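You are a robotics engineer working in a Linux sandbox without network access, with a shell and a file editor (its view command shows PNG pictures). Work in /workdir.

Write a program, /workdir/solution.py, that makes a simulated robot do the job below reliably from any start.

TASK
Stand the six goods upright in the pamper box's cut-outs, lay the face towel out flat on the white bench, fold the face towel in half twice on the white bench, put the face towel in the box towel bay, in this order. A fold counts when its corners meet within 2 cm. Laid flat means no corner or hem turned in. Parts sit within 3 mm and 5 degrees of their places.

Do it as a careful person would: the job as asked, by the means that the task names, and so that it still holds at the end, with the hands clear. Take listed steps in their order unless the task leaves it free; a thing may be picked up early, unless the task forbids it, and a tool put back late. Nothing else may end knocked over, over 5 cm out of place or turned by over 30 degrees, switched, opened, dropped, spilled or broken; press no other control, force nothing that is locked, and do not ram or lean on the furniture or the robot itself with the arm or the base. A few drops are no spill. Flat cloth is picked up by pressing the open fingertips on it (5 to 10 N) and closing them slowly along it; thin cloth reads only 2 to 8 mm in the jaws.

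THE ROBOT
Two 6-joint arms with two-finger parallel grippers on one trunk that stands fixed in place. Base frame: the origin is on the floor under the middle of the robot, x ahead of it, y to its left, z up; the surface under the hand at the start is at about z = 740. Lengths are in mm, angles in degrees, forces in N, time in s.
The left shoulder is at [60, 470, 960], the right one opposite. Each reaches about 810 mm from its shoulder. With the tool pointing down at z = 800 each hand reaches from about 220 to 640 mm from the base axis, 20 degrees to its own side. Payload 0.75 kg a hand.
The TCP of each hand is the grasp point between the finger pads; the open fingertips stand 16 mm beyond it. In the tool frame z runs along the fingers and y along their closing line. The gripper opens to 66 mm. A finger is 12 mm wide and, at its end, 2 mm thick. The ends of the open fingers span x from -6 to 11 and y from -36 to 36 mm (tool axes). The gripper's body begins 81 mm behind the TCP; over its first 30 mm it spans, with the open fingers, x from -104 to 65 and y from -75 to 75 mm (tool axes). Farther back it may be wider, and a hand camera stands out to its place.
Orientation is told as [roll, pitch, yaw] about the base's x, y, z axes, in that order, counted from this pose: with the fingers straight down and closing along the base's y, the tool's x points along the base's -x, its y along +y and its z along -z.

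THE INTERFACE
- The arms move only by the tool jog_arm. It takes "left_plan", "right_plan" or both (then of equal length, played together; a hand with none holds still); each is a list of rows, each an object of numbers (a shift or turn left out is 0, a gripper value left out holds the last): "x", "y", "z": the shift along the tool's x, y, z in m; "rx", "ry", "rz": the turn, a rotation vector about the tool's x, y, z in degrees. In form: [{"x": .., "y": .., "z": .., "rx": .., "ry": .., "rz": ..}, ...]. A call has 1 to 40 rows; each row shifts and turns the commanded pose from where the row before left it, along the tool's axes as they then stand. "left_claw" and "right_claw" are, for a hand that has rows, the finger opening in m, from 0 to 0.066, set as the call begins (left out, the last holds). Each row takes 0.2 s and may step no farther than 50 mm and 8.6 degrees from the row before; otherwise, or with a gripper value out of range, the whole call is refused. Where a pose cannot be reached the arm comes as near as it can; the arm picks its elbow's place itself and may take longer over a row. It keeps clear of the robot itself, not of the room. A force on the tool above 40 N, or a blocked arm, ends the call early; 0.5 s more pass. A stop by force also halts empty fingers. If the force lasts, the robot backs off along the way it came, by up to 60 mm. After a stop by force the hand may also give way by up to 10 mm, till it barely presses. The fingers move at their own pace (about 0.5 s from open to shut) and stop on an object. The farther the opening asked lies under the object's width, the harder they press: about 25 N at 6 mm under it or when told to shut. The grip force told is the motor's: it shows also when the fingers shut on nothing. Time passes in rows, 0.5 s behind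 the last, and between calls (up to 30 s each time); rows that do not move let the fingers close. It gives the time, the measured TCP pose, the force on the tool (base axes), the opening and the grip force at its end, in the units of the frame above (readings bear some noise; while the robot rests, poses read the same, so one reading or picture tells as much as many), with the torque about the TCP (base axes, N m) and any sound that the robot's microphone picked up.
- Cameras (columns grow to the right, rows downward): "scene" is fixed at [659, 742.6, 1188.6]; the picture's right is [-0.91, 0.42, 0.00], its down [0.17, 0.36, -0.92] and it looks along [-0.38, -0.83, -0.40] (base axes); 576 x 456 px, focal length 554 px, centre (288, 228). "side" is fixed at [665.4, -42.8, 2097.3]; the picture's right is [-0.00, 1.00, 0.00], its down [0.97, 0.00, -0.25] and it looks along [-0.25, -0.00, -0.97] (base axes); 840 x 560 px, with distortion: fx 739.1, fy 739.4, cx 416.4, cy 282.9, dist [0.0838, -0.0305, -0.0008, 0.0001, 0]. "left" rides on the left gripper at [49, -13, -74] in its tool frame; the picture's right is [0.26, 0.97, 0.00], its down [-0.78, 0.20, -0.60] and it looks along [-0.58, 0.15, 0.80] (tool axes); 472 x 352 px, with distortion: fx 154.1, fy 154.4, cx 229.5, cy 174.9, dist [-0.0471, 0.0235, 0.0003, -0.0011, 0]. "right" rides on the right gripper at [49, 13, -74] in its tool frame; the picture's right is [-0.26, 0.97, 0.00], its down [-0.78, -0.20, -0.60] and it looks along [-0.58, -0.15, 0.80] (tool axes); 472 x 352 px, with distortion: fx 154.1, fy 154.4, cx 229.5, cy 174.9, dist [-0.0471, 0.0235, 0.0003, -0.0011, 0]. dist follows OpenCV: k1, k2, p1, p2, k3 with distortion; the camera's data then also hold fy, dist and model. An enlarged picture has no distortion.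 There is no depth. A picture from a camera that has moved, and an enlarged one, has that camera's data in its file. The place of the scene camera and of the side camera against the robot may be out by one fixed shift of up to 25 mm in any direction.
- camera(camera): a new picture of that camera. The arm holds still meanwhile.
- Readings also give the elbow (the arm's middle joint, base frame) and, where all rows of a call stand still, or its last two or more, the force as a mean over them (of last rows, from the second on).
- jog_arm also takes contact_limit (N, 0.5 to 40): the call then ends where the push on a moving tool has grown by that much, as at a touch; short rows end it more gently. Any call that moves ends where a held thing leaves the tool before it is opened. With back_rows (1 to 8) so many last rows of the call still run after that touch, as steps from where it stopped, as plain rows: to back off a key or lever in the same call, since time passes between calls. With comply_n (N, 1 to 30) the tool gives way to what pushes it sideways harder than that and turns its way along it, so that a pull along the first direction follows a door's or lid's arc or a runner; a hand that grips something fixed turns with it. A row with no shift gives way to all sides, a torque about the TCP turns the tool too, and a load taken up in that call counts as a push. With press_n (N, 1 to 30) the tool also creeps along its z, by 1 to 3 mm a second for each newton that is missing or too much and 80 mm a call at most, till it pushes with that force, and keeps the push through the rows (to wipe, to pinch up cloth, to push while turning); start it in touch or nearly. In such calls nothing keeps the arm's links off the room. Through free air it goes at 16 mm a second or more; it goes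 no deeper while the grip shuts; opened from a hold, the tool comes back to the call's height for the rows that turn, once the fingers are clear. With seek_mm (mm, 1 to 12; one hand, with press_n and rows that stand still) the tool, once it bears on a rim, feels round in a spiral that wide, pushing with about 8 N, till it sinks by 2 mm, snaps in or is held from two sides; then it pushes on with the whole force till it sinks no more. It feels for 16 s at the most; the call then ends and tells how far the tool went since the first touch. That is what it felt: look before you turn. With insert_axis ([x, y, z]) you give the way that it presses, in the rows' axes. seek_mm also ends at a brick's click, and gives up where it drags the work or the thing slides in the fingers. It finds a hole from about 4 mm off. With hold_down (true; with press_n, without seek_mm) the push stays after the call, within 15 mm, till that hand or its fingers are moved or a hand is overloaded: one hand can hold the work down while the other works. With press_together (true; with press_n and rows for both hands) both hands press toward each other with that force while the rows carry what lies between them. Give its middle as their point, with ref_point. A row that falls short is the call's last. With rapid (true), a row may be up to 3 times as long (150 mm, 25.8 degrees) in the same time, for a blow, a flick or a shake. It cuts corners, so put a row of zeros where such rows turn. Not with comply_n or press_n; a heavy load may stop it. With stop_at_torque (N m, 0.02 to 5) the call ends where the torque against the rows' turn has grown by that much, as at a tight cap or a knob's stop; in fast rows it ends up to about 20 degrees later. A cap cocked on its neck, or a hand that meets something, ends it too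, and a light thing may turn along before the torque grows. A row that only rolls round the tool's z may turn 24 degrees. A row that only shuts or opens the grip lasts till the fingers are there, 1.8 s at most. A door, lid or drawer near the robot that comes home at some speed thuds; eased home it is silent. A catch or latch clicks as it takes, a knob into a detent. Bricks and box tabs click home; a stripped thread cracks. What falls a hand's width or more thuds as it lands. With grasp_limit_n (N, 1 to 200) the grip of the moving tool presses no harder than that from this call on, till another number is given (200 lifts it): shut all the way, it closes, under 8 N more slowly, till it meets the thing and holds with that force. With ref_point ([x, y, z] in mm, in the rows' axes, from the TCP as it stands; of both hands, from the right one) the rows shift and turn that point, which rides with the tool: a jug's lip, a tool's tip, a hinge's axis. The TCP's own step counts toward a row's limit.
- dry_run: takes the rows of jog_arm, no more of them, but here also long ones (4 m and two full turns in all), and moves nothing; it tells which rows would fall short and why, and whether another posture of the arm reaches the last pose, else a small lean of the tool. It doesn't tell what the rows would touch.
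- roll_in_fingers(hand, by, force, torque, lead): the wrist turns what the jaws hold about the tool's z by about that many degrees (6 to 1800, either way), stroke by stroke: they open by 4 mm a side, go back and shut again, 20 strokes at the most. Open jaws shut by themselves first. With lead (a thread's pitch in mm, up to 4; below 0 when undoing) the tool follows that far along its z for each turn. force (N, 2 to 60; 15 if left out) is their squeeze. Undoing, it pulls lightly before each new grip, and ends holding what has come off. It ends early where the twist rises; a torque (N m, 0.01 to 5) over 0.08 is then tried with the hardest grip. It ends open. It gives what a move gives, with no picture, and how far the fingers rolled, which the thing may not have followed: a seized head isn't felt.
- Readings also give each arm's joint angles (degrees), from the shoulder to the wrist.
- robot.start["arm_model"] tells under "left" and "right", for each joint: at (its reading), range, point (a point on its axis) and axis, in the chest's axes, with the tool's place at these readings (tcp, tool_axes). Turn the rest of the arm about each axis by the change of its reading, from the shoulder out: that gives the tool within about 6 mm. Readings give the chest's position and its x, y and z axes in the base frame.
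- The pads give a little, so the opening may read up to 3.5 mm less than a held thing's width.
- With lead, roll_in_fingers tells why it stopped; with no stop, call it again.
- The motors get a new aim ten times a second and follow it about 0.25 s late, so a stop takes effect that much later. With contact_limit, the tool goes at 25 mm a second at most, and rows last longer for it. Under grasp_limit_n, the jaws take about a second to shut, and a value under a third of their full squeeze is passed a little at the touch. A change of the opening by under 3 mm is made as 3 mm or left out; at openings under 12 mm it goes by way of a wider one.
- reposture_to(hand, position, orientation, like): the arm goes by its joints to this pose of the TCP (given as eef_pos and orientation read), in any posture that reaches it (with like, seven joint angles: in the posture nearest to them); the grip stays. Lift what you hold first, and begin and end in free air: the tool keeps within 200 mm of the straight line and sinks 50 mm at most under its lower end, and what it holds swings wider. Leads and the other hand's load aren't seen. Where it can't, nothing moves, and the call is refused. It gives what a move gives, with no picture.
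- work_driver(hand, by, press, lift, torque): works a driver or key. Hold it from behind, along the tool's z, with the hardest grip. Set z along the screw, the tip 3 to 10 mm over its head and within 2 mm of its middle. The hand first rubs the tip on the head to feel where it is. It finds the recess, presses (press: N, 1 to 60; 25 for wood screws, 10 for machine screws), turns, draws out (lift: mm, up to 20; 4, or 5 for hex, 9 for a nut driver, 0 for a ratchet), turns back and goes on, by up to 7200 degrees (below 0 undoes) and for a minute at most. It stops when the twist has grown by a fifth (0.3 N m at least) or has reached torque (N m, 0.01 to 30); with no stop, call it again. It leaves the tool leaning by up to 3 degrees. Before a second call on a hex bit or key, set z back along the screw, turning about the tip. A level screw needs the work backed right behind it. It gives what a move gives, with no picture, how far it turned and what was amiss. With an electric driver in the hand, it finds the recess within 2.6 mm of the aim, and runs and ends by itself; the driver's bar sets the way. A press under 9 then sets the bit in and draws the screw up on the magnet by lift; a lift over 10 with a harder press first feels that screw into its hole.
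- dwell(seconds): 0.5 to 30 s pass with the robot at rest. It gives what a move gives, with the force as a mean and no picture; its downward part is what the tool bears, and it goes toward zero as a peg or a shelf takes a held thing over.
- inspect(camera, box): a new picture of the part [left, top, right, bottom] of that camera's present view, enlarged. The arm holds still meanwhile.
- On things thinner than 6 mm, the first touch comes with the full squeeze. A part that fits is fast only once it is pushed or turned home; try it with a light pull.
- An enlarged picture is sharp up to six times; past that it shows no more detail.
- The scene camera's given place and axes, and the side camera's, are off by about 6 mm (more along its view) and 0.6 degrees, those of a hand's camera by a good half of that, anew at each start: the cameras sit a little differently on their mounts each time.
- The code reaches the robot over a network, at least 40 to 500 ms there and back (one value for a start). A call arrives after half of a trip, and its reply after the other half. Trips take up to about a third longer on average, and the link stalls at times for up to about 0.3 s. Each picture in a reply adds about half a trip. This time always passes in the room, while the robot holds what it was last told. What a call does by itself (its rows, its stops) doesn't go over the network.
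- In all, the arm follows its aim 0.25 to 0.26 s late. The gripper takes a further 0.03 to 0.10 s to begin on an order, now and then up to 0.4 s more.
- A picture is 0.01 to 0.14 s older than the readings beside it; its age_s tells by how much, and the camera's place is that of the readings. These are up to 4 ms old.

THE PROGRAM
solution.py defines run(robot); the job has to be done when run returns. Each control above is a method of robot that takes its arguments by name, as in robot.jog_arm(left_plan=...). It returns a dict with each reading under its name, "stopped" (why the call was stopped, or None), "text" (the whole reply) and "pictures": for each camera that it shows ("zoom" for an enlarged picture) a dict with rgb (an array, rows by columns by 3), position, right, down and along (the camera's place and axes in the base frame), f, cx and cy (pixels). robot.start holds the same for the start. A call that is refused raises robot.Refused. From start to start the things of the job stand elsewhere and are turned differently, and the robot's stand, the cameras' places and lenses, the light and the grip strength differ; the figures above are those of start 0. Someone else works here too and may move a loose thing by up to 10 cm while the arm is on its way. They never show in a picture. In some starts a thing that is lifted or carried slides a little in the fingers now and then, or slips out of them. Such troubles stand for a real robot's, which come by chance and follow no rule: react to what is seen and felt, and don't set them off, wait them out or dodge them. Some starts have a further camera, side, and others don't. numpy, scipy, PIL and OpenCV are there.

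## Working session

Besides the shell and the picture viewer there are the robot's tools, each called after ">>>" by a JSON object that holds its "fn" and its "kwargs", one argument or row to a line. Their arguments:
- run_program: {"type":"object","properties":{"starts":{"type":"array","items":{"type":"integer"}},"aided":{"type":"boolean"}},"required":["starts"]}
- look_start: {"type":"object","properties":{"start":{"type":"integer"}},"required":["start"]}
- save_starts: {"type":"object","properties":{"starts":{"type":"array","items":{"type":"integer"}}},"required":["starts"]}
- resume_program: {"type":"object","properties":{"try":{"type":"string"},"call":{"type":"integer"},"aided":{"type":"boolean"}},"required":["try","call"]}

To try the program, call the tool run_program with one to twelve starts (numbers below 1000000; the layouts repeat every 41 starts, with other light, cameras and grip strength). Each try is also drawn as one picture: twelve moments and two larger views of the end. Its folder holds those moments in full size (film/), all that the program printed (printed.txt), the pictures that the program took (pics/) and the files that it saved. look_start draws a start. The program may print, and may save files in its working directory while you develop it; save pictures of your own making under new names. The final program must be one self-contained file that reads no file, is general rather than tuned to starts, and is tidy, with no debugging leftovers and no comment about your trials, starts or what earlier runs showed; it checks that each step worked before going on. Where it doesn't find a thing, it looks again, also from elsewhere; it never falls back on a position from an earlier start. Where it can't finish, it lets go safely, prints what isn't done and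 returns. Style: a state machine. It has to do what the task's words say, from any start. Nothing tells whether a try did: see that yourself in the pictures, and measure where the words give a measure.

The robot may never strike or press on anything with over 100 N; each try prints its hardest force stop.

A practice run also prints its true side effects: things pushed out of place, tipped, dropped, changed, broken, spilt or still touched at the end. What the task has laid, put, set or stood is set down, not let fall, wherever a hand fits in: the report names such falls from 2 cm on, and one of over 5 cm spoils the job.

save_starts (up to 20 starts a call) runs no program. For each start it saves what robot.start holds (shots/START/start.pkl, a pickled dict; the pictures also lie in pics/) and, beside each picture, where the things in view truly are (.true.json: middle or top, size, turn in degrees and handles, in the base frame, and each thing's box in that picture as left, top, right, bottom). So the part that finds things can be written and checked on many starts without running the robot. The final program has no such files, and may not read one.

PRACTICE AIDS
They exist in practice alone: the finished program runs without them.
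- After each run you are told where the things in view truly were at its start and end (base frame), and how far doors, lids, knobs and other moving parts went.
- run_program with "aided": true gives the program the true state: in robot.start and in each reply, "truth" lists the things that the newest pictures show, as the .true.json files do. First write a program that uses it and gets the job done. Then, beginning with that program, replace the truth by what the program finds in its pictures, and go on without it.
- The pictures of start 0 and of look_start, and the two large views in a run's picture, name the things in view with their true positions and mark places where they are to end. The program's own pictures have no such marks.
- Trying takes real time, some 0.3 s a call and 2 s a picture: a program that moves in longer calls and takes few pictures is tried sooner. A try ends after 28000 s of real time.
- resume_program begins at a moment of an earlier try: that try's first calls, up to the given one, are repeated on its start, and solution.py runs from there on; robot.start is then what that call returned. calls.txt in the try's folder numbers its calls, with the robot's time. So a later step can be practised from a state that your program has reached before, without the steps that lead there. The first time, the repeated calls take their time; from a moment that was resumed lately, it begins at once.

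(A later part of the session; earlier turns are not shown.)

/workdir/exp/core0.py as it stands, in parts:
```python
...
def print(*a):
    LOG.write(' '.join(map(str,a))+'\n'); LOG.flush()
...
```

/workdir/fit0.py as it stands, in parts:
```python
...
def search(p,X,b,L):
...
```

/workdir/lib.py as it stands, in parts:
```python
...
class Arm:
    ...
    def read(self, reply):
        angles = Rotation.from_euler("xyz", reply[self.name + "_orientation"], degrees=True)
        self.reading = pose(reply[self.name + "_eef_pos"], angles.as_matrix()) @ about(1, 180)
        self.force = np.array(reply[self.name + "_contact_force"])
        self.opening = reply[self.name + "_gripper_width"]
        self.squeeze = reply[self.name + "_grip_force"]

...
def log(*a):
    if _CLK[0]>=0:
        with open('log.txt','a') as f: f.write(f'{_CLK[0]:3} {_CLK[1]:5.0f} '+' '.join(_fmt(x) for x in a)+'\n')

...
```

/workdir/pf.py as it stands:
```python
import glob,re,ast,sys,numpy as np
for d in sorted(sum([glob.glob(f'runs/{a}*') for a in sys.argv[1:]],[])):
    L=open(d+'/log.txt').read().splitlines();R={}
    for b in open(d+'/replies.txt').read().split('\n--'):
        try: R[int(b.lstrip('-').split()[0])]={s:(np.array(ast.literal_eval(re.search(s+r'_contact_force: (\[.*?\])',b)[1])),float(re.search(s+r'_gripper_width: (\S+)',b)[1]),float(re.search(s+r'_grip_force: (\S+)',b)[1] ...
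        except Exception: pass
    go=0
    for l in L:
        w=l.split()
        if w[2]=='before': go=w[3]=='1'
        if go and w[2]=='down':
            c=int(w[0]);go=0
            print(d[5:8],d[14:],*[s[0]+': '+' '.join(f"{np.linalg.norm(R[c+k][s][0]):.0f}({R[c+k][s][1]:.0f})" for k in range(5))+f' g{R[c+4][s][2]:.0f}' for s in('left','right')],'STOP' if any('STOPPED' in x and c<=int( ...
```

>>> {"fn": "run_program", "kwargs": {
  "starts": [52,53,54,55,56,57,58,59,60,61,51,81],
  "aided": true
}}

```text
start 52: the program ran to its end; ended at 1724 s after 706 calls; force stops 0; side effects: none; picture: runs/093_start52/film.png
truly, at the start (base frame, mm): pamper box middle [461.0, -1.0, 760.0], turned -115.0 degrees; lip balm middle [501.0, -191.0, 773.0], turned 89.0 degrees; guest soap middle [488.0, -342.0, 764.0], turned 23.0 degrees; salts tube middle [240.0, -264.0, 784.0], turned 108.0 degrees; butter tin middle [316.0, -214.0, 761.0], turned 158.0 degrees; bath oil bottle middle [524.0, -251.0, 781.0], turned -112.0 degrees; beeswax candle middle [358.0, -344.0, 764.0], turned -79.0 degrees; face towel middle [377.0, 277.0, 762.0], its own corners [[477.0, 307.0, 744.0], [385.0, 235.0, 743.0], [436.0, 207.0, 743.0], [289.0, 387.0, 745.0]], 24% lying open; white bench top [540.0, 110.0, 740.0], turned -90.0 degrees; box towel bay top [402.0, 27.0, 744.0], turned -115.0 degrees
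truly, at the end (base frame, mm): pamper box middle [471.0, -9.0, 760.0], turned -118.0 degrees; lip balm middle [559.0, 19.0, 787.0], turned 38.0 degrees; guest soap middle [530.0, -37.0, 778.0], turned 62.0 degrees; salts tube middle [497.0, -97.0, 798.0], turned 118.0 degrees; butter tin middle [611.0, -15.0, 775.0], turned 78.0 degrees; bath oil bottle middle [582.0, -69.0, 795.0], turned -117.0 degrees; beeswax candle middle [554.0, -122.0, 778.0], turned -118.0 degrees; face towel middle [434.0, 177.0, 749.0], its own corners [[608.0, 237.0, 743.0], [362.0, 258.0, 743.0], [303.0, 108.0, 745.0], [549.0, 66.0, 743.0]], 57% lying open; white bench top [540.0, 110.0, 740.0], turned -90.0 degrees; box towel bay top [413.0, 22.0, 744.0], turned -118.0 degrees
Stopped because the towel would not lie as it should. Not done: the towel is not folded twice; the towel is not in the bay.

start 53: the program ran to its end; ended at 1273 s after 517 calls; force stops 0; side effects: none; picture: runs/093_start53/film.png
truly, at the start (base frame, mm): pamper box middle [587.0, -73.0, 760.0], turned 71.0 degrees; lip balm middle [577.0, -432.0, 773.0], turned -151.0 degrees; guest soap middle [245.0, -323.0, 764.0], turned 73.0 degrees; salts tube middle [307.0, -195.0, 784.0], turned -129.0 degrees; butter tin middle [539.0, -340.0, 761.0], turned 76.0 degrees; bath oil bottle middle [611.0, -296.0, 781.0], turned 73.0 degrees; beeswax candle middle [460.0, -342.0, 764.0], turned -115.0 degrees; face towel middle [426.0, 229.0, 762.0], its own corners [[502.0, 314.0, 749.0], [434.0, 190.0, 743.0], [476.0, 159.0, 743.0], [368.0, 350.0, 743.0]], 24% lying open; white bench top [540.0, 10.0, 740.0], turned -90.0 degrees; box towel bay top [648.0, -94.0, 744.0], turned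 71.0 degrees
truly, at the end (base frame, mm): pamper box middle [586.0, -78.0, 760.0], turned 73.0 degrees; lip balm middle [505.0, -121.0, 787.0], turned -115.0 degrees; guest soap middle [523.0, -60.0, 778.0], turned 73.0 degrees; salts tube middle [543.0, 3.0, 798.0], turned -78.0 degrees; butter tin middle [447.0, -98.0, 775.0], turned 81.0 degrees; bath oil bottle middle [465.0, -39.0, 795.0], turned 162.0 degrees; beeswax candle middle [483.0, 18.0, 778.0], turned -108.0 degrees; face towel middle [648.0, -95.0, 756.0], its own corners [[700.0, -179.0, 755.0], [692.0, -190.0, 759.0], [681.0, -190.0, 768.0], [685.0, -177.0, 747.0]], 28% lying open; white bench top [540.0, 10.0, 740.0], turned -90.0 degrees; box towel bay top [648.0, -97.0, 744.0], turned 73.0 degrees

start 54: the program ran to its end; ended at 1266 s after 598 calls; force stops 0; side effects: none; picture: runs/093_start54/film.png
truly, at the start (base frame, mm): pamper box middle [531.0, 67.0, 760.0], turned 85.0 degrees; lip balm middle [506.0, -162.0, 773.0], turned 18.0 degrees; guest soap middle [274.0, -308.0, 764.0], turned -120.0 degrees; salts tube middle [539.0, -89.0, 784.0], turned 143.0 degrees; butter tin middle [316.0, -111.0, 761.0], turned -117.0 degrees; bath oil bottle middle [362.0, -351.0, 781.0], turned 132.0 degrees; beeswax candle middle [416.0, -214.0, 764.0], turned -9.0 degrees; face towel middle [411.0, 322.0, 761.0], its own corners [[479.0, 339.0, 766.0], [436.0, 266.0, 743.0], [495.0, 301.0, 743.0], [310.0, 424.0, 743.0]], 26% lying open; white bench top [540.0, 110.0, 740.0], turned -90.0 degrees; box towel bay top [596.0, 62.0, 744.0], turned 85.0 degrees
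truly, at the end (base frame, mm): pamper box middle [511.0, 45.0, 760.0], turned 86.0 degrees; lip balm middle [440.0, -16.0, 787.0], turned 53.0 degrees; guest soap middle [446.0, 47.0, 778.0], turned -95.0 degrees; salts tube middle [451.0, 115.0, 798.0], turned -153.0 degrees; butter tin middle [379.0, -6.0, 775.0], turned -134.0 degrees; bath oil bottle middle [384.0, 56.0, 795.0], turned 176.0 degrees; beeswax candle middle [390.0, 116.0, 778.0], turned -35.0 degrees; face towel middle [575.0, 43.0, 756.0], its own corners [[648.0, -28.0, 753.0], [642.0, -35.0, 766.0], [631.0, -37.0, 770.0], [631.0, -29.0, 747.0]], 27% lying open; white bench top [540.0, 110.0, 740.0], turned -90.0 degrees; box towel bay top [576.0, 40.0, 744.0], turned 86.0 degrees

start 55: the program ran to its end; ended at 1689 s after 813 calls; force stops 0; side effects: none; picture: runs/093_start55/film.png
truly, at the start (base frame, mm): pamper box middle [465.0, 6.0, 760.0], turned -90.0 degrees; lip balm middle [485.0, -398.0, 773.0], turned -29.0 degrees; guest soap middle [356.0, -263.0, 764.0], turned -150.0 degrees; salts tube middle [604.0, -302.0, 784.0], turned 94.0 degrees; butter tin middle [258.0, -147.0, 761.0], turned 37.0 degrees; bath oil bottle middle [445.0, -199.0, 781.0], turned 82.0 degrees; beeswax candle middle [305.0, -385.0, 764.0], turned -86.0 degrees; face towel middle [449.0, 322.0, 763.0], its own corners [[527.0, 355.0, 743.0], [462.0, 283.0, 742.0], [526.0, 296.0, 743.0], [359.0, 418.0, 743.0]], 22% lying open; white bench top [540.0, 60.0, 740.0], turned -90.0 degrees; box towel bay top [400.0, 5.0, 744.0], turned -90.0 degrees
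truly, at the end (base frame, mm): pamper box middle [476.0, -5.0, 760.0], turned -92.0 degrees; lip balm middle [543.0, 58.0, 787.0], turned -39.0 degrees; guest soap middle [541.0, -5.0, 778.0], turned -92.0 degrees; salts tube middle [539.0, -73.0, 798.0], turned 127.0 degrees; butter tin middle [605.0, 52.0, 775.0], turned -39.0 degrees; bath oil bottle middle [603.0, -10.0, 795.0], turned 178.0 degrees; beeswax candle middle [601.0, -71.0, 778.0], turned -92.0 degrees; face towel middle [422.0, 147.0, 752.0], its own corners [[283.0, 115.0, 743.0], [555.0, 95.0, 747.0], [573.0, 239.0, 743.0], [277.0, 262.0, 743.0]], 53% lying open; white bench top [540.0, 60.0, 740.0], turned -90.0 degrees; box towel bay top [411.0, -3.0, 744.0], turned -92.0 degrees
Stopped because the towel would not lie as it should. Not done: the towel is not folded twice; the towel is not in the bay.

start 56: the program ran to its end; ended at 1318 s after 647 calls; force stops 0; side effects: none; picture: runs/093_start56/film.png
truly, at the start (base frame, mm): pamper box middle [485.0, -65.0, 760.0], turned 94.0 degrees; lip balm middle [402.0, -435.0, 773.0], turned 76.0 degrees; guest soap middle [393.0, -227.0, 764.0], turned -174.0 degrees; salts tube middle [669.0, -268.0, 784.0], turned 95.0 degrees; butter tin middle [375.0, -364.0, 761.0], turned 154.0 degrees; bath oil bottle middle [612.0, -216.0, 781.0], turned -138.0 degrees; beeswax candle middle [318.0, -467.0, 764.0], turned -52.0 degrees; face towel middle [411.0, 222.0, 761.0], its own corners [[479.0, 239.0, 766.0], [436.0, 166.0, 743.0], [495.0, 201.0, 743.0], [310.0, 324.0, 743.0]], 26% lying open; white bench top [540.0, 10.0, 740.0], turned -90.0 degrees; box towel bay top [550.0, -60.0, 744.0], turned 94.0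 degrees
truly, at the end (base frame, mm): pamper box middle [481.0, -72.0, 760.0], turned 96.0 degrees; lip balm middle [424.0, -144.0, 787.0], turned 120.0 degrees; guest soap middle [416.0, -81.0, 778.0], turned -84.0 degrees; salts tube middle [409.0, -15.0, 798.0], turned 140.0 degrees; butter tin middle [362.0, -146.0, 775.0], turned -170.0 degrees; bath oil bottle middle [354.0, -85.0, 795.0], turned -84.0 degrees; beeswax candle middle [348.0, -25.0, 778.0], turned -24.0 degrees; face towel middle [540.0, -66.0, 756.0], its own corners [[625.0, -127.0, 761.0], [623.0, -122.0, 756.0], [609.0, -127.0, 747.0], [612.0, -129.0, 771.0]], 26% lying open; white bench top [540.0, 10.0, 740.0], turned -90.0 degrees; box towel bay top [546.0, -65.0, 744.0], turned 96.0 degrees

start 57: the program ran to its end; ended at 1737 s after 814 calls; force stops 2, the hardest at 40 N; side effects: none; picture: runs/093_start57/film.png
truly, at the start (base frame, mm): pamper box middle [392.0, -20.0, 760.0], turned -79.0 degrees; lip balm middle [471.0, -328.0, 773.0], turned -47.0 degrees; guest soap middle [376.0, -305.0, 764.0], turned 145.0 degrees; salts tube middle [635.0, -113.0, 784.0], turned 32.0 degrees; butter tin middle [322.0, -212.0, 761.0], turned -162.0 degrees; bath oil bottle middle [609.0, -243.0, 781.0], turned -159.0 degrees; beeswax candle middle [426.0, -222.0, 764.0], turned -1.0 degrees; face towel middle [457.0, 271.0, 762.0], its own corners [[533.0, 301.0, 743.0], [471.0, 231.0, 742.0], [535.0, 243.0, 743.0], [366.0, 368.0, 743.0]], 23% lying open; white bench top [540.0, 110.0, 740.0], turned -90.0 degrees; box towel bay top [328.0, -32.0, 744.0], turned -79.0 degrees
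truly, at the end (base frame, mm): pamper box middle [401.0, -26.0, 760.0], turned -81.0 degrees; lip balm middle [456.0, 49.0, 787.0], turned -8.0 degrees; guest soap middle [465.0, -14.0, 778.0], turned -81.0 degrees; salts tube middle [475.0, -81.0, 798.0], turned 78.0 degrees; butter tin middle [518.0, 53.0, 775.0], turned 131.0 degrees; bath oil bottle middle [527.0, -8.0, 795.0], turned -171.0 degrees; beeswax candle middle [537.0, -67.0, 778.0], turned -21.0 degrees; face towel middle [335.0, -27.0, 756.0], its own corners [[279.0, -117.0, 764.0], [280.0, -113.0, 758.0], [281.0, -101.0, 747.0], [282.0, -103.0, 772.0]], 27% lying open; white bench top [540.0, 110.0, 740.0], turned -90.0 degrees; box towel bay top [337.0, -36.0, 744.0], turned -81.0 degrees

start 58: the program ran to its end; ended at 1613 s after 771 calls; force stops 1, the hardest at 40 N; side effects: none; picture: runs/093_start58/film.png
truly, at the start (base frame, mm): pamper box middle [412.0, -167.0, 760.0], turned -94.0 degrees; lip balm middle [452.0, -583.0, 773.0], turned 175.0 degrees; guest soap middle [265.0, -409.0, 764.0], turned 160.0 degrees; salts tube middle [402.0, -495.0, 784.0], turned -47.0 degrees; butter tin middle [393.0, -383.0, 761.0], turned 75.0 degrees; bath oil bottle middle [673.0, -386.0, 781.0], turned -13.0 degrees; beeswax candle middle [322.0, -499.0, 764.0], turned 38.0 degrees; face towel middle [347.0, 134.0, 762.0], its own corners [[409.0, 173.0, 773.0], [362.0, 95.0, 742.0], [429.0, 122.0, 743.0], [247.0, 226.0, 743.0]], 25% lying open; white bench top [540.0, -90.0, 740.0], turned -90.0 degrees; box towel bay top [347.0, -162.0, 744.0], turned -94.0 degrees
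truly, at the end (base frame, mm): pamper box middle [417.0, -172.0, 760.0], turned -95.0 degrees; lip balm middle [488.0, -113.0, 787.0], turned -131.0 degrees; guest soap middle [482.0, -176.0, 778.0], turned -95.0 degrees; salts tube middle [476.0, -243.0, 798.0], turned -22.0 degrees; butter tin middle [549.0, -124.0, 775.0], turned 108.0 degrees; bath oil bottle middle [544.0, -185.0, 795.0], turned 83.0 degrees; beeswax candle middle [538.0, -245.0, 778.0], turned 86.0 degrees; face towel middle [374.0, 7.0, 752.0], its own corners [[376.0, -69.0, 787.0], [394.0, -68.0, 754.0], [394.0, -67.0, 748.0], [392.0, -65.0, 742.0]], 26% lying open; white bench top [540.0, -90.0, 740.0], turned -90.0 degrees; box towel bay top [352.0, -166.0, 744.0], turned -95.0 degrees
Stopped because a pose is out of reach. Not done: the towel is not in the bay.

start 59: the program ran to its end; ended at 2071 s after 934 calls; force stops 0; side effects: none; picture: runs/093_start59/film.png
truly, at the start (base frame, mm): pamper box middle [506.0, 17.0, 760.0], turned -113.0 degrees; lip balm middle [420.0, -172.0, 773.0], turned 111.0 degrees; guest soap middle [256.0, -270.0, 764.0], turned 0.0 degrees; salts tube middle [646.0, -210.0, 784.0], turned -23.0 degrees; butter tin middle [512.0, -351.0, 761.0], turned -19.0 degrees; bath oil bottle middle [264.0, -63.0, 781.0], turned 12.0 degrees; beeswax candle middle [384.0, -258.0, 764.0], turned -17.0 degrees; face towel middle [434.0, 374.0, 763.0], its own corners [[502.0, 365.0, 760.0], [426.0, 333.0, 743.0], [487.0, 335.0, 743.0], [396.0, 513.0, 744.0]], 22% lying open; white bench top [540.0, 110.0, 740.0], turned -90.0 degrees; box towel bay top [446.0, 42.0, 744.0], turned -113.0 degrees
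truly, at the end (base frame, mm): pamper box middle [518.0, 7.0, 760.0], turned -116.0 degrees; lip balm middle [605.0, 38.0, 787.0], turned 77.0 degrees; guest soap middle [577.0, -19.0, 778.0], turned 65.0 degrees; salts tube middle [548.0, -80.0, 798.0], turned 34.0 degrees; butter tin middle [659.0, 7.0, 775.0], turned -59.0 degrees; bath oil bottle middle [632.0, -49.0, 795.0], turned -26.0 degrees; beeswax candle middle [605.0, -103.0, 778.0], turned -55.0 degrees; face towel middle [461.0, 46.0, 756.0], its own corners [[371.0, 14.0, 747.0], [379.0, 9.0, 773.0], [368.0, -2.0, 760.0], [366.0, 4.0, 758.0]], 28% lying open; white bench top [540.0, 110.0, 740.0], turned -90.0 degrees; box towel bay top [459.0, 35.0, 744.0], turned -116.0 degrees

start 60: the program ran to its end; ended at 1728 s after 730 calls; force stops 3, the hardest at 40 N; side effects: none; picture: runs/093_start60/film.png
truly, at the start (base frame, mm): pamper box middle [404.0, -124.0, 760.0], turned -99.0 degrees; lip balm middle [682.0, -197.0, 773.0], turned 157.0 degrees; guest soap middle [362.0, -375.0, 764.0], turned -144.0 degrees; salts tube middle [251.0, -408.0, 784.0], turned 5.0 degrees; butter tin middle [357.0, -453.0, 761.0], turned 172.0 degrees; bath oil bottle middle [269.0, -351.0, 781.0], turned -84.0 degrees; beeswax candle middle [467.0, -352.0, 764.0], turned 6.0 degrees; face towel middle [399.0, 238.0, 761.0], its own corners [[460.0, 265.0, 760.0], [421.0, 197.0, 743.0], [468.0, 228.0, 743.0], [292.0, 339.0, 745.0]], 24% lying open; white bench top [540.0, 10.0, 740.0], turned -90.0 degrees; box towel bay top [340.0, -114.0, 744.0], turned -99.0 degrees
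truly, at the end (base frame, mm): pamper box middle [412.0, -132.0, 760.0], turned -101.0 degrees; lip balm middle [489.0, -80.0, 787.0], turned -163.0 degrees; guest soap middle [475.0, -143.0, 778.0], turned -102.0 degrees; salts tube middle [462.0, -209.0, 798.0], turned 24.0 degrees; butter tin middle [548.0, -97.0, 775.0], turned 115.0 degrees; bath oil bottle middle [535.0, -158.0, 795.0], turned -101.0 degrees; beeswax candle middle [523.0, -217.0, 778.0], turned 19.0 degrees; face towel middle [423.0, 79.0, 748.0], its own corners [[552.0, -56.0, 743.0], [564.0, 220.0, 744.0], [317.0, 81.0, 743.0], [266.0, 3.0, 744.0]], 71% lying open; white bench top [540.0, 10.0, 740.0], turned -90.0 degrees; box towel bay top [348.0, -119.0, 744.0], turned -101.0 degrees
Stopped because the towel would not lie as it should. Not done: the towel is not folded twice; the towel is not in the bay.

start 61: the program ran to its end; ended at 2024 s after 884 calls; force stops 1, the hardest at 40 N; side effects: none; picture: runs/093_start61/film.png
truly, at the start (base frame, mm): pamper box middle [508.0, -58.0, 760.0], turned -92.0 degrees; lip balm middle [567.0, -205.0, 773.0], turned -146.0 degrees; guest soap middle [486.0, -251.0, 764.0], turned -152.0 degrees; salts tube middle [417.0, -307.0, 784.0], turned -52.0 degrees; butter tin middle [278.0, -445.0, 761.0], turned -144.0 degrees; bath oil bottle middle [359.0, -255.0, 781.0], turned 133.0 degrees; beeswax candle middle [504.0, -501.0, 764.0], turned 175.0 degrees; face towel middle [395.0, 288.0, 761.0], its own corners [[463.0, 307.0, 757.0], [410.0, 246.0, 742.0], [475.0, 262.0, 743.0], [291.0, 391.0, 743.0]], 24% lying open; white bench top [540.0, 10.0, 740.0], turned -90.0 degrees; box towel bay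 top [443.0, -56.0, 744.0], turned -92.0 degrees
truly, at the end (base frame, mm): pamper box middle [517.0, -69.0, 760.0], turned -94.0 degrees; lip balm middle [586.0, -8.0, 787.0], turned -119.0 degrees; guest soap middle [582.0, -72.0, 778.0], turned -94.0 degrees; salts tube middle [577.0, -139.0, 798.0], turned -32.0 degrees; butter tin middle [647.0, -17.0, 775.0], turned 158.0 degrees; bath oil bottle middle [643.0, -79.0, 795.0], turned 176.0 degrees; beeswax candle middle [639.0, -139.0, 778.0], turned -153.0 degrees; face towel middle [453.0, -62.0, 756.0], its own corners [[379.0, -114.0, 747.0], [375.0, -123.0, 773.0], [377.0, -132.0, 756.0], [379.0, -131.0, 749.0]], 27% lying open; white bench top [540.0, 10.0, 740.0], turned -90.0 degrees; box towel bay top [452.0, -65.0, 744.0], turned -94.0 degrees

start 51: the program ran to its end; ended at 1401 s after 653 calls; force stops 0; side effects: none; picture: runs/093_start51/film.png
truly, at the start (base frame, mm): pamper box middle [480.0, 20.0, 760.0], turned 82.0 degrees; lip balm middle [229.0, -290.0, 773.0], turned -151.0 degrees; guest soap middle [294.0, -252.0, 764.0], turned 32.0 degrees; salts tube middle [583.0, -337.0, 784.0], turned -112.0 degrees; butter tin middle [478.0, -181.0, 761.0], turned -3.0 degrees; bath oil bottle middle [584.0, -167.0, 781.0], turned 57.0 degrees; beeswax candle middle [403.0, -284.0, 764.0], turned -17.0 degrees; face towel middle [334.0, 350.0, 763.0], its own corners [[415.0, 362.0, 768.0], [341.0, 301.0, 743.0], [400.0, 303.0, 743.0], [265.0, 464.0, 743.0]], 24% lying open; white bench top [490.0, 110.0, 740.0], turned -90.0 degrees; box towel bay top [545.0, 11.0, 744.0], turned 82.0 degrees
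truly, at the end (base frame, mm): pamper box middle [482.0, 14.0, 760.0], turned 83.0 degrees; lip balm middle [410.0, -45.0, 787.0], turned -143.0 degrees; guest soap middle [417.0, 19.0, 778.0], turned 83.0 degrees; salts tube middle [426.0, 86.0, 798.0], turned -60.0 degrees; butter tin middle [349.0, -32.0, 775.0], turned -2.0 degrees; bath oil bottle middle [356.0, 29.0, 795.0], turned 82.0 degrees; beeswax candle middle [364.0, 89.0, 778.0], turned 23.0 degrees; face towel middle [546.0, 10.0, 756.0], its own corners [[613.0, -66.0, 760.0], [598.0, -67.0, 773.0], [596.0, -68.0, 747.0], [611.0, -72.0, 756.0]], 27% lying open; white bench top [490.0, 110.0, 740.0], turned -90.0 degrees; box towel bay top [547.0, 6.0, 744.0], turned 83.0 degrees

start 81: the program ran to its end; ended at 1736 s after 778 calls; force stops 0; side effects: none; picture: runs/093_start81/film.png
truly, at the start (base frame, mm): pamper box middle [614.0, -152.0, 760.0], turned -106.0 degrees; lip balm middle [589.0, -428.0, 773.0], turned 171.0 degrees; guest soap middle [368.0, -472.0, 764.0], turned 68.0 degrees; salts tube middle [693.0, -332.0, 784.0], turned 92.0 degrees; butter tin middle [352.0, -215.0, 761.0], turned 108.0 degrees; bath oil bottle middle [437.0, -372.0, 781.0], turned -107.0 degrees; beeswax candle middle [587.0, -349.0, 764.0], turned 172.0 degrees; face towel middle [464.0, 266.0, 763.0], its own corners [[539.0, 334.0, 771.0], [483.0, 227.0, 743.0], [541.0, 251.0, 743.0], [375.0, 354.0, 743.0]], 24% lying open; white bench top [640.0, 10.0, 740.0], turned -90.0 degrees; box towel bay top [551.0, -134.0, 744.0], turned -106.0 degrees
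truly, at the end (base frame, mm): pamper box middle [619.0, -158.0, 760.0], turned -108.0 degrees; lip balm middle [701.0, -116.0, 787.0], turned -140.0 degrees; guest soap middle [681.0, -177.0, 778.0], turned 72.0 degrees; salts tube middle [660.0, -240.0, 798.0], turned 164.0 degrees; butter tin middle [759.0, -141.0, 775.0], turned 96.0 degrees; bath oil bottle middle [739.0, -199.0, 795.0], turned -18.0 degrees; beeswax candle middle [721.0, -256.0, 778.0], turned -168.0 degrees; face towel middle [473.0, 38.0, 749.0], its own corners [[552.0, 172.0, 743.0], [310.0, 151.0, 748.0], [401.0, -125.0, 745.0], [585.0, -39.0, 742.0]], 68% lying open; white bench top [640.0, 10.0, 740.0], turned -90.0 degrees; box towel bay top [557.0, -138.0, 744.0], turned -108.0 degrees
Stopped because the towel would not lie as it should. Not done: the towel is not folded twice; the towel is not in the bay.
```

```bash
cd /workdir && python3 - 93 93 < sum.py; python3 - 093 < f2.py; python3 - 093 < pf.py; grep -h "lifted" runs/093*/log.txt | cut -c1-50 | awk '{printf "%s/%s:%s ; ", $4,$5,$7}'
```

```text
093_start51 1397s c sv + sb +++++ P@165 i t i t S (0.93) i b i t S (0.94) i t U (0.66) i t i t S !!378<a pose is out of reach> i t i t S (0.96) i t S (1.0) i b F@495  [0.91 10.01] [-5.05 5.95] i h i h i h F@560 {17.0} i q i q ST@610 {17.0} ib R R fin
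093_start52 1720s c sv sb ++++++ P@170 i t i t S (0.94) i t i t S (0.98) i b F@308  [-1.09 11.99] [-2.05 5.98] i h i h F@353 {18.7} i q i q ST@400 !!406<a pose is out of reach> i q ST@419 !!425<a pose is out of reach> i q ST@438 !!454<the fingers do not hold all four layers> i U !!487<the fingers have no hold of the towel> i U (0.27) i t S (0.28) i t U (0.29) i t S (0.47) i t i t S (0.97) i R R fin
093_start53 1267s c sv + sb +++++ P@174 i t i t S (0.87) i t i t S (0.88) i t i t S (1.0) i b F@364  [-3.01 12.0] [-4.0 6.0] i h i h i h F@428 {14.0} i q i q ST@475 {21.5} ib R R fin
093_start54 1262s c sv + sb +++++ P@169 i t i t S (0.41) i t i t i t S (0.45) i t i t S (0.96) i t i b i b i b F@444  [-1.42 11.96] [-6.17 4.79] i h i h F@490 {13.0} i q i q i q ST@556 {20.1} ib R R fin
093_start55 1685s c sv sb sd sb ++ !!101<stopped in row 17 (right hand): the held thing> sv ++++ !!205<the bath oil bottle does not go into its cut-o> put_back sd + !!248<the bath oil bottle does not go into its cut-o> put_back sd + !!291<the bath oil bottle does not go into its cut-o> put_back sd ++ P@344 i t i t i t S (0.9) i t S !!450<the fingers have no hold of the towel> i t i t S (0.87) i t S (0.86) i t U (0.65) i t i t S (0.82) i t S (0.91) i t U !!687<stopped in row 4 (right hand): the held thing > i t S (0.91) i t U (0.54) i t S !!788<a pose is out of reach> i R R fin
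093_start56 1314s c sv ++++++ P@156 i t i t S (0.99) i b F@237  [-5.15 9.92] [-4.03 1.94] i h i h F@284 {16.3} i q i q i q ST@350 {20.5} ib U (0.55) i t S (0.77) i t S (0.97) i b i b F@492  [2.39 13.13] [-4.14 2.81] i h i h i h F@556 {16.4} i q i q ST@603 {16.0} ib R R fin
093_start57 1733s c sv sd sb ++++++ P@181 i t i t i t S (0.9) i t i t S (0.99) i b F@338  [-2.37 12.14] [-5.78 4.31] i h i h i h F@403 {13.9} i q i q ST@451 {18.0} ib U (0.49) i t i t S !!535<the fingers have no hold of the towel> i t S (0.6) i t S !!586<the fingers have no hold of the towel> i t S (1.0) i b i b F@658  [3.37 14.92] [-1.95 2.05] i h i h i h F@722 {16.3} i q i q ST@770 {16.0} ib R R fin
093_start58 1610s c sv ++++++ P@164 i t S (0.66) i t i t S (0.99) i b F@276  [-6.64 13.71] [-1.09 1.95] i h i h i h F@342 {17.3} i q i q ST@390 !!399<a pose is out of reach> i q ST@409 !!417<a pose is out of reach> i q ST@428 !!437<a pose is out of reach> i q ST@448 !!457<a pose is out of reach> i q ST@468 !!477<a pose is out of reach> i q ST@488 !!497<a pose is out of reach> i q ST@507 !!515<a pose is out of reach> i q ST@525 !!533<a pose is out of reach> i q ST@543 !!551<a pose is out of reach> i q ST@561 !!569<a pose is out of reach> i q ST@581 !!590<a pose is out of reach> i q ST@600 !!608<a pose is out of reach> i q ST@618 !!626<a pose is out of reach> i q ST@636 !!644<a pose is out of reach> i q ST@654 !!662<a pose is out of reach> i q ST@673 !!681<a pose is out of reach> i q ST@691 !!699<a pose is out of reach> i q ST@709 !!717<a pose is out of reach> i q ST@727 !!735<a pose is out of reach> i q ST@745 !!753<a pose is out of reach> R R fin
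093_start59 2066s c sv sb + sb + !!102<the beeswax candle is not where it was> sv ++++ P@191 i t i t S !!246<a pose is out of reach> !!248<a pose is out of reach> i t i t S (0.78) i t U !!336<stopped in row 3 (right hand): the held thing > i t i t S (0.97) i b i b F@430  [17.29 12.61] [1.14 5.98] i h i h i h F@495 {BAD} i U (0.39) i t i t S (0.93) i t S (0.87) i t U (0.43) i t S (0.55) i t S (0.95) i b i b F@758  [4.13 5.91] [-1.96 2.04] i h i h i h F@825 {24.8} i q i q i q ST@890 {16.3} ib R R fin
093_start60 1724s c sv ++++++ P@158 i t i t i t S (0.95) i b i b i b F@310  [6.0 12.53] [-0.32 3.99] i h i h F@355 {24.8} i q i q i q ST@420 !!432<the fingers do not hold all four layers> !!436<a pose is out of reach> i U (0.39) i t S (0.37) i t U (0.42) i t S (0.49) i t U (0.46) i t S (0.55) i t U (0.52) i t i t S (0.84) i R R fin
093_start61 2019s c sv sb ++++++ P@166 i t i t S (0.97) i t i t S (0.94) i b i b i b F@343  [-5.35 10.36] [-4.86 2.31] i h i h i h F@408 {21.2} i q i q ST@456 {16.5} ib U (0.47) i t i t i t S (0.55) i t U (0.51) i t S (0.72) i t i t S (0.99) i b i b F@726  [-0.1 15.03] [-4.27 12.28] i h i h i h F@791 {18.9} i q i q ST@840 {18.0} ib R R fin
093_start81 1732s c sv sd sb !!72<the butter tin is not where it was> sv +++++ !!184<the salts tube is no longer where it was> sv + P@219 i t i t S (0.87) i t S (0.87) i t U !!345<stopped in row 4 (left hand): the held thing l> i t S (0.84) i t U !!405<stopped in row 4 (left hand): the held thing l> i t i t S (0.83) i t U !!489<stopped in row 4 (left hand): the held thing l> i t S (0.84) i t U !!548<stopped in row 4 (left hand): the held thing l> i t i t S (0.83) i t U !!631<stopped in row 4 (left hand): the held thing l> i t S (0.83) i t U (0.5) i t S !!718<a pose is out of reach> i t S (0.88) i R R fin
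093 51 1 [0.91 10.01] [-5.05 5.95] near [8. 1.] far [5. 6.] -> 2nd [ 8. -0.] 3rd [10.  4.] top [-5. 11.] 17.0 lean 16 ('7.7', '6.8]')
093 52 1 [-1.09 11.99] [-2.05 5.98] near [11.  1.] far [5. 3.] -> 2nd [5. 3.] 3rd [ 6. -5.] top [-12.   2.] 18.7 lean 8 ('6.1', '4.7]')
093 53 0 [-3.01 12.0] [-4.0 6.0] near [11.  5.] far [5. 5.] -> 2nd [6. 4.] 3rd [ 4. -3.] top [-8.  4.] 14.0 lean 24 ('6.3', '5.6]')
093 54 0 [-1.42 11.96] [-6.17 4.79] near [10.  2.] far [5. 7.] -> 2nd [5. 8.] 3rd [5. 1.] top [-6.  8.] 13.0 lean 0 ('4.0', '31.4]')
093 56 0 [-5.15 9.92] [-4.03 1.94] near [8. 7.] far [1. 4.] -> 2nd [1. 4.] 3rd [ 4. -1.] top [-12.   3.] 16.3 lean 8 ('6.7', '5.6]')
093 56 1 [2.39 13.13] [-4.14 2.81] near [10. -1.] far [3. 5.] -> 2nd [7. 3.] 3rd [12. -2.] top [-1.  8.] 16.4 lean 24 ('4.8', '21.2]')
093 57 0 [-2.37 12.14] [-5.78 4.31] near [10.  5.] far [5. 6.] -> 2nd [5. 6.] 3rd [ 5. -2.] top [-8.  3.] 13.9 lean 24 ('6.8', '5.0]')
093 57 1 [3.37 14.92] [-1.95 2.05] near [13. -1.] far [2. 2.] -> 2nd [ 5. -1.] 3rd [ 9. -3.] top [-3.  8.] 16.3 lean 24 ('7.2', '5.7]')
093 58 1 [-6.64 13.71] [-1.09 1.95] near [12.  8.] far [2. 1.] -> 2nd [2. 2.] 3rd [ 7. -4.] top [-10.  -1.] 17.3 lean 16 ('6.6', '5.2]')
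093 59 1 [4.13 5.91] [-1.96 2.04] near [ 7. -8.] far [1. 2.] -> 2nd [ 5. -2.] 3rd [11.  1.] top [-6. 19.] 24.8 lean 16 ('6.2', '5.0]')
093 60 0 [6.0 12.53] [-0.32 3.99] near [13. -5.] far [5. 0.] -> 2nd [ 4. -0.] 3rd [15. -5.] top [-1. 14.] 24.8 lean 0 ('5.9', '3.6]')
093 61 1 [-5.35 10.36] [-4.86 2.31] near [8. 7.] far [2. 5.] -> 2nd [2. 3.] 3rd [11. -3.] top [-9.  4.] 21.2 lean 16 ('6.8', '5.7]')
093 61 0 [-0.1 15.03] [-4.27 12.28] near [14.  3.] far [11.  5.] -> 2nd [11.  5.] 3rd [14. -1.] top [-2. 10.] 18.9 lean 16 ('6.5', '5.8]')
mean [10.4  1.8  4.1  3.9  5.2  2.6  8.6 -1.8 -6.3  7.2 17.9]
sd [2.1 4.6 2.6 2.1 2.5 2.8 3.6 2.6 3.7 5.2 3.6]
3rd-top x [-1.2  0.3  0.7 -1.3 14.9] res 1.4
3rd-top y [ 0.2  0.8 -0.4  0.7 -9. ] res 1.9
top x [ 1.1 -0.6 -0.1  0.8 -6.3] res 2.2
top y [-0.8 -1.   0.7 -0.1  7.2] res 2.1
spread [-1.3 -0.2  0.8 -1.7 17.9] res 1.7
093 51 l: 13(47) 11(30) 9(12) 13(6) 13(6) g7 r: 12(47) 12(31) 9(14) 13(8) 11(8) g7 
093 52 l: 12(47) 9(31) 11(14) 14(6) 12(6) g5 r: 16(47) 10(30) 6(14) 11(6) 11(6) g5 
093 53 l: 17(47) 9(31) 12(14) 14(4) 12(4) g10 r: 13(47) 10(31) 12(14) 13(6) 11(6) g6 
093 54 l: 14(47) 10(30) 9(14) 12(4) 13(4) g31 r: 9(47) 9(30) 10(14) 12(4) 12(4) g31 
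093 56 l: 12(47) 9(30) 12(14) 14(6) 12(6) g6 r: 16(47) 11(30) 12(14) 15(7) 14(7) g6 
093 56 l: 20(48) 11(31) 11(14) 13(4) 11(4) g33 r: 11(47) 10(29) 14(14) 13(5) 13(5) g21 
093 57 l: 9(47) 10(31) 11(14) 15(6) 13(6) g5 r: 7(47) 10(31) 11(14) 13(7) 12(7) g5 
093 57 l: 12(48) 8(30) 12(14) 14(6) 13(6) g5 r: 11(47) 13(31) 9(14) 13(7) 11(7) g6 
093 58 l: 11(47) 8(31) 11(14) 14(6) 13(6) g3 r: 14(47) 14(30) 10(14) 14(7) 14(7) g5 
093 59 l: 13(47) 12(30) 12(14) 13(4) 13(4) g26 r: 14(47) 15(30) 11(14) 12(2) 12(2) g26 
093 59 l: 22(48) 16(31) 13(15) 16(7) 14(7) g6 r: 12(47) 9(31) 11(14) 12(6) 12(6) g5 
093 60 l: 11(47) 7(30) 8(13) 9(4) 8(4) g22 r: 19(49) 4(31) 9(14) 11(6) 10(6) g4 STOP
093 61 l: 22(48) 37(33) 9(14) 12(5) 12(5) g3 r: 11(47) 7(30) 6(14) 12(7) 12(7) g6 
093 61 l: 17(47) 1(30) 8(14) 9(4) 8(4) g14 r: 7(47) 10(31) 4(14) 10(6) 8(6) g6 STOP
8.80/20.50:9.4 ; 7.00/29.90:40.2 ; 8.10/33.00:13.3 ; 8.20/30.50:12.1 ; 8.90/30.70:14.9 ; 7.80/31.90:8.2 ; 8.80/20.70:9.4 ; 8.40/20.10:8.6 ; 8.20/25.60:9.8 ; 6.80/19.40:122.4 ; 9.50/20.90:9.2 ; 8.40/22.40:9.2 ; 
```

```bash
cd /workdir && cat > layres.py <<'P'
import sys,glob,re,numpy as np,ast,cv2
def corners(l):
    m=re.search(r'T (\[\[.*\]\])',l);return np.array(ast.literal_eval(m[1].replace(' ',',')),float)
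ims=[]
for a in sys.argv[1:]:
  res={1:[],-1:[]}
  for d in sorted(glob.glob(f'runs/{a}*')):
    L=open(d+'/log.txt').read().splitlines();st='';n=0;files=sorted(glob.glob(d+'/s*_laid.jpg'))
    for l in L:
        w=l.split()
        if w[2]=='==': st=w[3]
        if w[2]=='hang': H=corners(l)
        if w[2]=='lying': way=int(w[3])
        if w[2]=='laid':
            n+=1
            if st=='spread':
                z=np.sort(H[:,2]);top=H[np.argsort(H[:,2])[2:]]
                if z[2]>1035 and np.linalg.norm(top[0]-top[1])<315 and z[1]<850:
                    o=float(re.search(r'open (\S+)',l)[1]);res[way].append(o)
                    if o<.96 and a==sys.argv[-1]:
                        im=cv2.resize(cv2.imread(files[n-1]),(260,195),interpolation=cv2.INTER_AREA);cv2.putText(im,f'{d[14:]} {w[0]} w{way} {o}',(3,16),0,.5,(0,0,255),1);ims.append(im)
  for k,v in res.items(): print(a,k,len(v),sorted(v))
ims=ims[:24]
while len(ims)%6: ims.append(ims[0]*0)
cv2.imwrite('dbg/a.png',np.vstack([np.hstack(ims[i:i+6]) for i in range(0,len(ims),6)]))
P
python3 - 086 089 092 093 < layres.py
```

```text
086 1 8 [0.79, 0.97, 0.97, 0.98, 0.98, 0.99, 0.99, 1.0]
086 -1 5 [0.94, 0.98, 0.98, 0.99, 1.0]
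089 1 8 [0.85, 0.98, 0.99, 0.99, 1.0, 1.0, 1.0, 1.0]
089 -1 2 [0.98, 0.98]
092 1 20 [0.87, 0.89, 0.9, 0.94, 0.94, 0.96, 0.97, 0.97, 0.98, 0.98, 0.98, 0.98, 0.99, 0.99, 0.99, 0.99, 0.99, 0.99, 0.99, 1.0]
092 -1 10 [0.71, 0.96, 0.96, 0.96, 0.96, 0.97, 0.97, 0.97, 0.98, 0.99]
093 1 22 [0.87, 0.87, 0.87, 0.88, 0.9, 0.93, 0.93, 0.94, 0.94, 0.95, 0.95, 0.96, 0.97, 0.97, 0.97, 0.98, 0.99, 0.99, 0.99, 0.99, 1.0, 1.0]
093 -1 5 [0.87, 0.88, 0.96, 0.97, 1.0]
```

View /workdir/dbg/a.png

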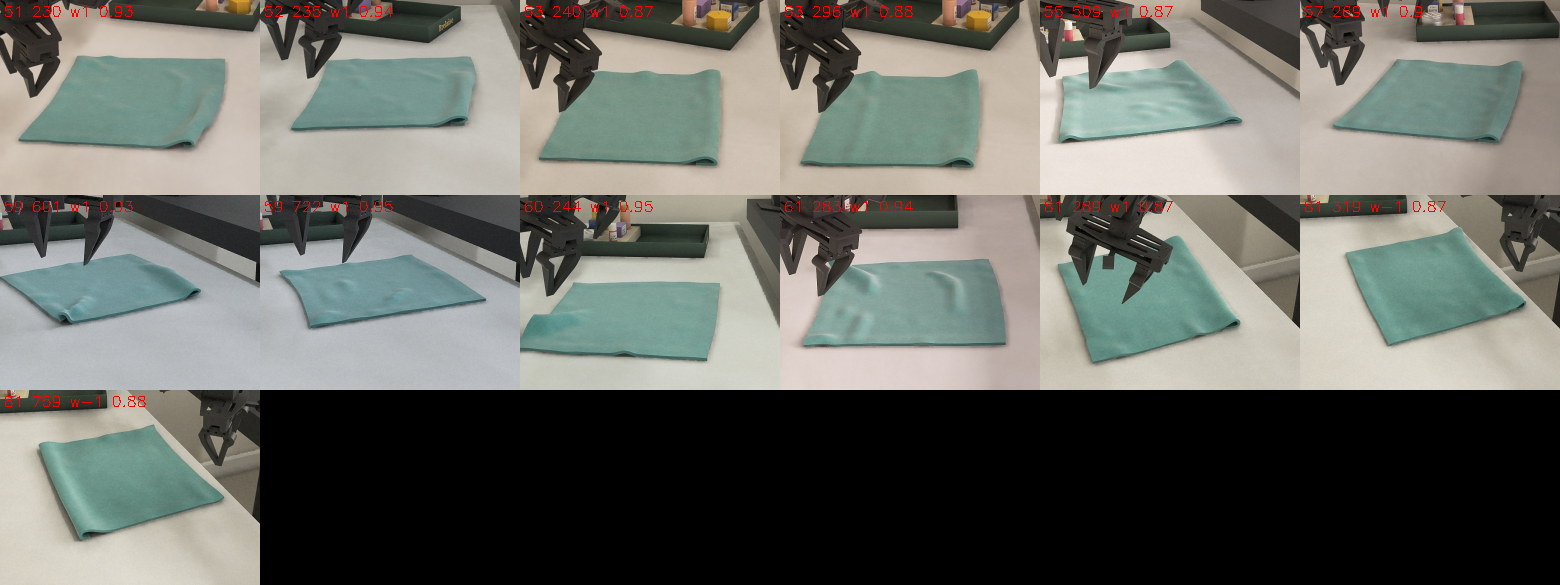

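```bash
cd /workdir && python3 - <<'P'
import glob,re
for d,cs in (('093_start52',(406,)),('093_start58',(399,)),('093_start51',(378,)),('093_start55',(788,)),('093_start59',(246,248)),('093_start60',(436,)),('093_start81',(718,)),('092_start44',(453,))):
    R={int(b.lstrip('-').split()[0]):b for b in open(f'runs/{d}/replies.txt').read().split('\n--')}
    L=open(f'runs/{d}/log.txt').read().splitlines()
    for c in cs:
        print('==',d,c,[l.split()[2] for l in L if c-3<=int(l.split()[0])<=c])
        print('  ',' | '.join(x for x in R[c].splitlines() if re.search('eef_pos|orient|joint angles',x) or 'reach' in x)[:640])
P
awk '$1>=390 && $1<=399' runs/093_start58/log.txt | cut -c1-200; awk '$1>=400 && $1<=406' runs/093_start52/log.txt | cut -c1-200
```

```text
== 093_start52 406 ['corner', 'before', 'TROUBLE', '==']
   left_eef_pos: [302.3, 438.0, 1019.1] | left_orientation: [3.1, -0.9, -5.2] | left_joint angles: [10.1, -21.6, 0.0, 119.7, -3.2, 81.3, 5.4] | right_eef_pos: [412.1, -139.9, 837.3] | right_orientation: [-20.7, 1.2, -164.4] | right_joint angles: [35.4, 29.9, 0.0, 93.8, 24.9, 50.6, -175.4] | right hand out of reach, approached as far as the arm can: row 5 (row 5: joint 6 at its end (1 is at the shoulder); short by 18.0 mm and 1.0 degrees)
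== 093_start58 399 ['corner', 'before', 'TROUBLE', '==']
   left_eef_pos: [298.5, 421.1, 1022.1] | left_orientation: [-4.8, 0.3, 3.3] | left_joint angles: [7.7, -21.9, 0.0, 119.5, 4.8, 81.9, 10.3] | right_eef_pos: [401.3, -145.3, 786.8] | right_orientation: [-22.3, -0.6, -172.0] | right_joint angles: [35.3, 33.4, 0.0, 100.0, 31.5, 40.9, -175.6] | right hand out of reach, approached as far as the arm can: row 1 (row 1: joint 6 at its end (1 is at the shoulder); short by 10.0 mm and 1.0 degrees)
== 093_start51 378 ['hang', 'lying', 'TROUBLE', '==']
   left_eef_pos: [288.1, 119.4, 807.0] | left_orientation: [-8.7, -38.9, -44.6] | left_joint angles: [56.4, 18.3, 0.0, 133.9, 173.9, 11.9, -165.0] | right_eef_pos: [285.2, -77.5, 798.4] | right_orientation: [17.1, -35.9, 40.0] | right_joint angles: [57.3, 23.6, 0.0, 125.8, 140.9, 10.5, -127.5] | right hand out of reach, approached as far as the arm can: row 5 (row 5: the arm can't take that pose from this posture; short by 7.0 mm and 2.0 degrees)
== 093_start55 788 ['hang', 'hang', 'TROUBLE', '==']
   left_eef_pos: [342.3, 97.0, 785.5] | left_orientation: [-1.3, -33.6, -50.6] | left_joint angles: [52.9, 26.9, 0.0, 119.0, -2.0, 0.5, 3.9] | left hand out of reach, approached as far as the arm can: row 26 (row 26: the arm can't take that pose from this posture; short by 8.0 mm and 2.0 degrees) | right_eef_pos: [333.8, -59.7, 782.4] | right_orientation: [5.6, -33.5, 46.1] | right_joint angles: [56.4, 30.3, 0.0, 113.1, -2.5, 2.8, 11.0]
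== 093_start59 246 ['hang', 'hang', 'TROUBLE', '==']
   left_eef_pos: [347.8, 114.9, 782.7] | left_orientation: [-8.1, -34.2, -37.4] | left_joint angles: [50.8, 26.3, 0.0, 122.3, 172.2, 3.7, -161.2] | right_eef_pos: [350.2, -72.0, 780.8] | right_orientation: [7.8, -33.2, 40.3] | right_joint angles: [53.7, 30.4, 0.0, 113.2, 9.5, 2.4, 1.6] | right hand out of reach, approached as far as the arm can: row 31 (row 31: the arm can't take that pose from this posture; short by 9.0 mm and 2.0 degrees)
== 093_start59 248 ['hang', 'TROUBLE', '==', 'TROUBLE', '==']
   left_eef_pos: [364.1, 111.3, 793.3] | left_orientation: [-12.6, -40.1, -31.8] | left_joint angles: [49.3, 26.5, 0.0, 123.5, 174.5, 11.7, -161.4] | left hand out of reach, approached as far as the arm can: row 20 (row 20: joint 4 at its end (1 is at the shoulder); short by 5.0 mm and 2.0 degrees) | right_eef_pos: [349.8, -66.9, 785.5] | right_orientation: [9.3, -39.5, 40.6] | right_joint angles: [54.0, 30.4, 0.0, 116.5, 174.4, 7.3, -164.3]
== 093_start60 436 ['TROUBLE', '==']
   left_eef_pos: [296.7, 433.9, 1022.7] | left_orientation: [0.6, 1.5, 0.7] | left_joint angles: [8.9, -21.1, 0.0, 118.5, -0.3, 84.2, 9.6] | right_eef_pos: [379.6, -103.5, 785.3] | right_orientation: [-36.6, 2.6, -175.6] | right_joint angles: [37.6, 33.4, 0.0, 107.2, 64.1, 32.1, 158.3] | right hand out of reach, approached as far as the arm can: row 1 (row 1: the arm can't take that pose from this posture; short by 0.0 mm and 4.0 degrees)
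== 093_start81 718 ['hang', 'hang', 'TROUBLE', '==']
   left_eef_pos: [356.4, 105.0, 779.0] | left_orientation: [-3.4, -31.6, -46.8] | left_joint angles: [50.2, 28.4, 0.0, 117.0, 27.7, 3.4, -24.7] | right_eef_pos: [373.8, -66.3, 785.8] | right_orientation: [8.7, -34.2, 38.0] | right_joint angles: [51.8, 31.9, 0.0, 109.5, 12.9, 3.7, -1.5] | right hand out of reach, approached as far as the arm can: row 27 (row 27: the arm can't take that pose from this posture; short by 6.0 mm and 2.0 degrees)
== 092_start44 453 ['hang', 'lying', 'TROUBLE', '==']
   left_eef_pos: [297.5, 126.3, 857.6] | left_orientation: [-10.5, -38.0, -38.9] | left_joint angles: [55.2, 8.8, 0.0, 132.7, 162.8, 0.8, -150.0] | left hand out of reach, approached as far as the arm can: row 9 (row 9: the arm can't take that pose from this posture; short by 6.0 mm and 0.0 degrees) | right_eef_pos: [303.3, -88.8, 867.5] | right_orientation: [18.2, -37.3, 29.9] | right_joint angles: [57.1, 12.0, 0.0, 126.0, 33.8, 1.4, -12.5]
390   786 towel [381.92 -65.5 740.0] 0.28 1.00 2
390   786 shape [165.63 154.62 156.31 150.32] [4.12 3.04 4.4 3.06] 1.15 [[270.13 -77.5] [404.05 -174.96] [491.34 -47.33] [362.46 41.12]] | T [[393 -155 766] [406 -167 753] [406 -160 749] [403 -159 743
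390   786 creases 0.00
390   786 == bring_quarter 
390   786 == stow 
393   794 box [0.92 -2.94 -1.25 -0.13 0.03 0.08] 0.81 256
396   804 corner right 1 [399.83 -166.2 740.0] [-4.22 8.76 0.0]
396   804 before stow SPREAD 17.7 3:[0.0 0.0] 2:[-2.0 -3.0] 1:[-8.0 -1.0] 0:[6.0 9.0] z [ 3.  9. 13. 26.]
399   808 TROUBLE a pose is out of reach
399   808 == recover 
400   892 towel [384.54 -60.54 740.0] 0.26 1.00 2
400   892 shape [160.41 149.71 149.03 144.86] [2.5 3.23 5.48 3.55] 1.06 [[280.18 -85.97] [420.83 -163.1] [485.74 -28.19] [352.88 39.32]] | T [[424 -155 752] [420 -161 757] [407 -148 761] [418 -155 743
400   892 creases 0.00
400   892 == bring_quarter 
400   892 == stow 
402   897 box [-0.4 1.42 -1.39 -0.2 0.02 -0.04] 0.97 230
405   908 corner right 1 [414.06 -163.61 740.0] [-6.77 -0.51 0.0]
405   908 before stow SPREAD 18.4 3:[0.0 0.0] 0:[-2.0 -6.0] 1:[-6.0 0.0] 2:[10.0 8.0] z [ 3. 12. 17. 21.]
406   910 TROUBLE a pose is out of reach
406   910 == recover 
```

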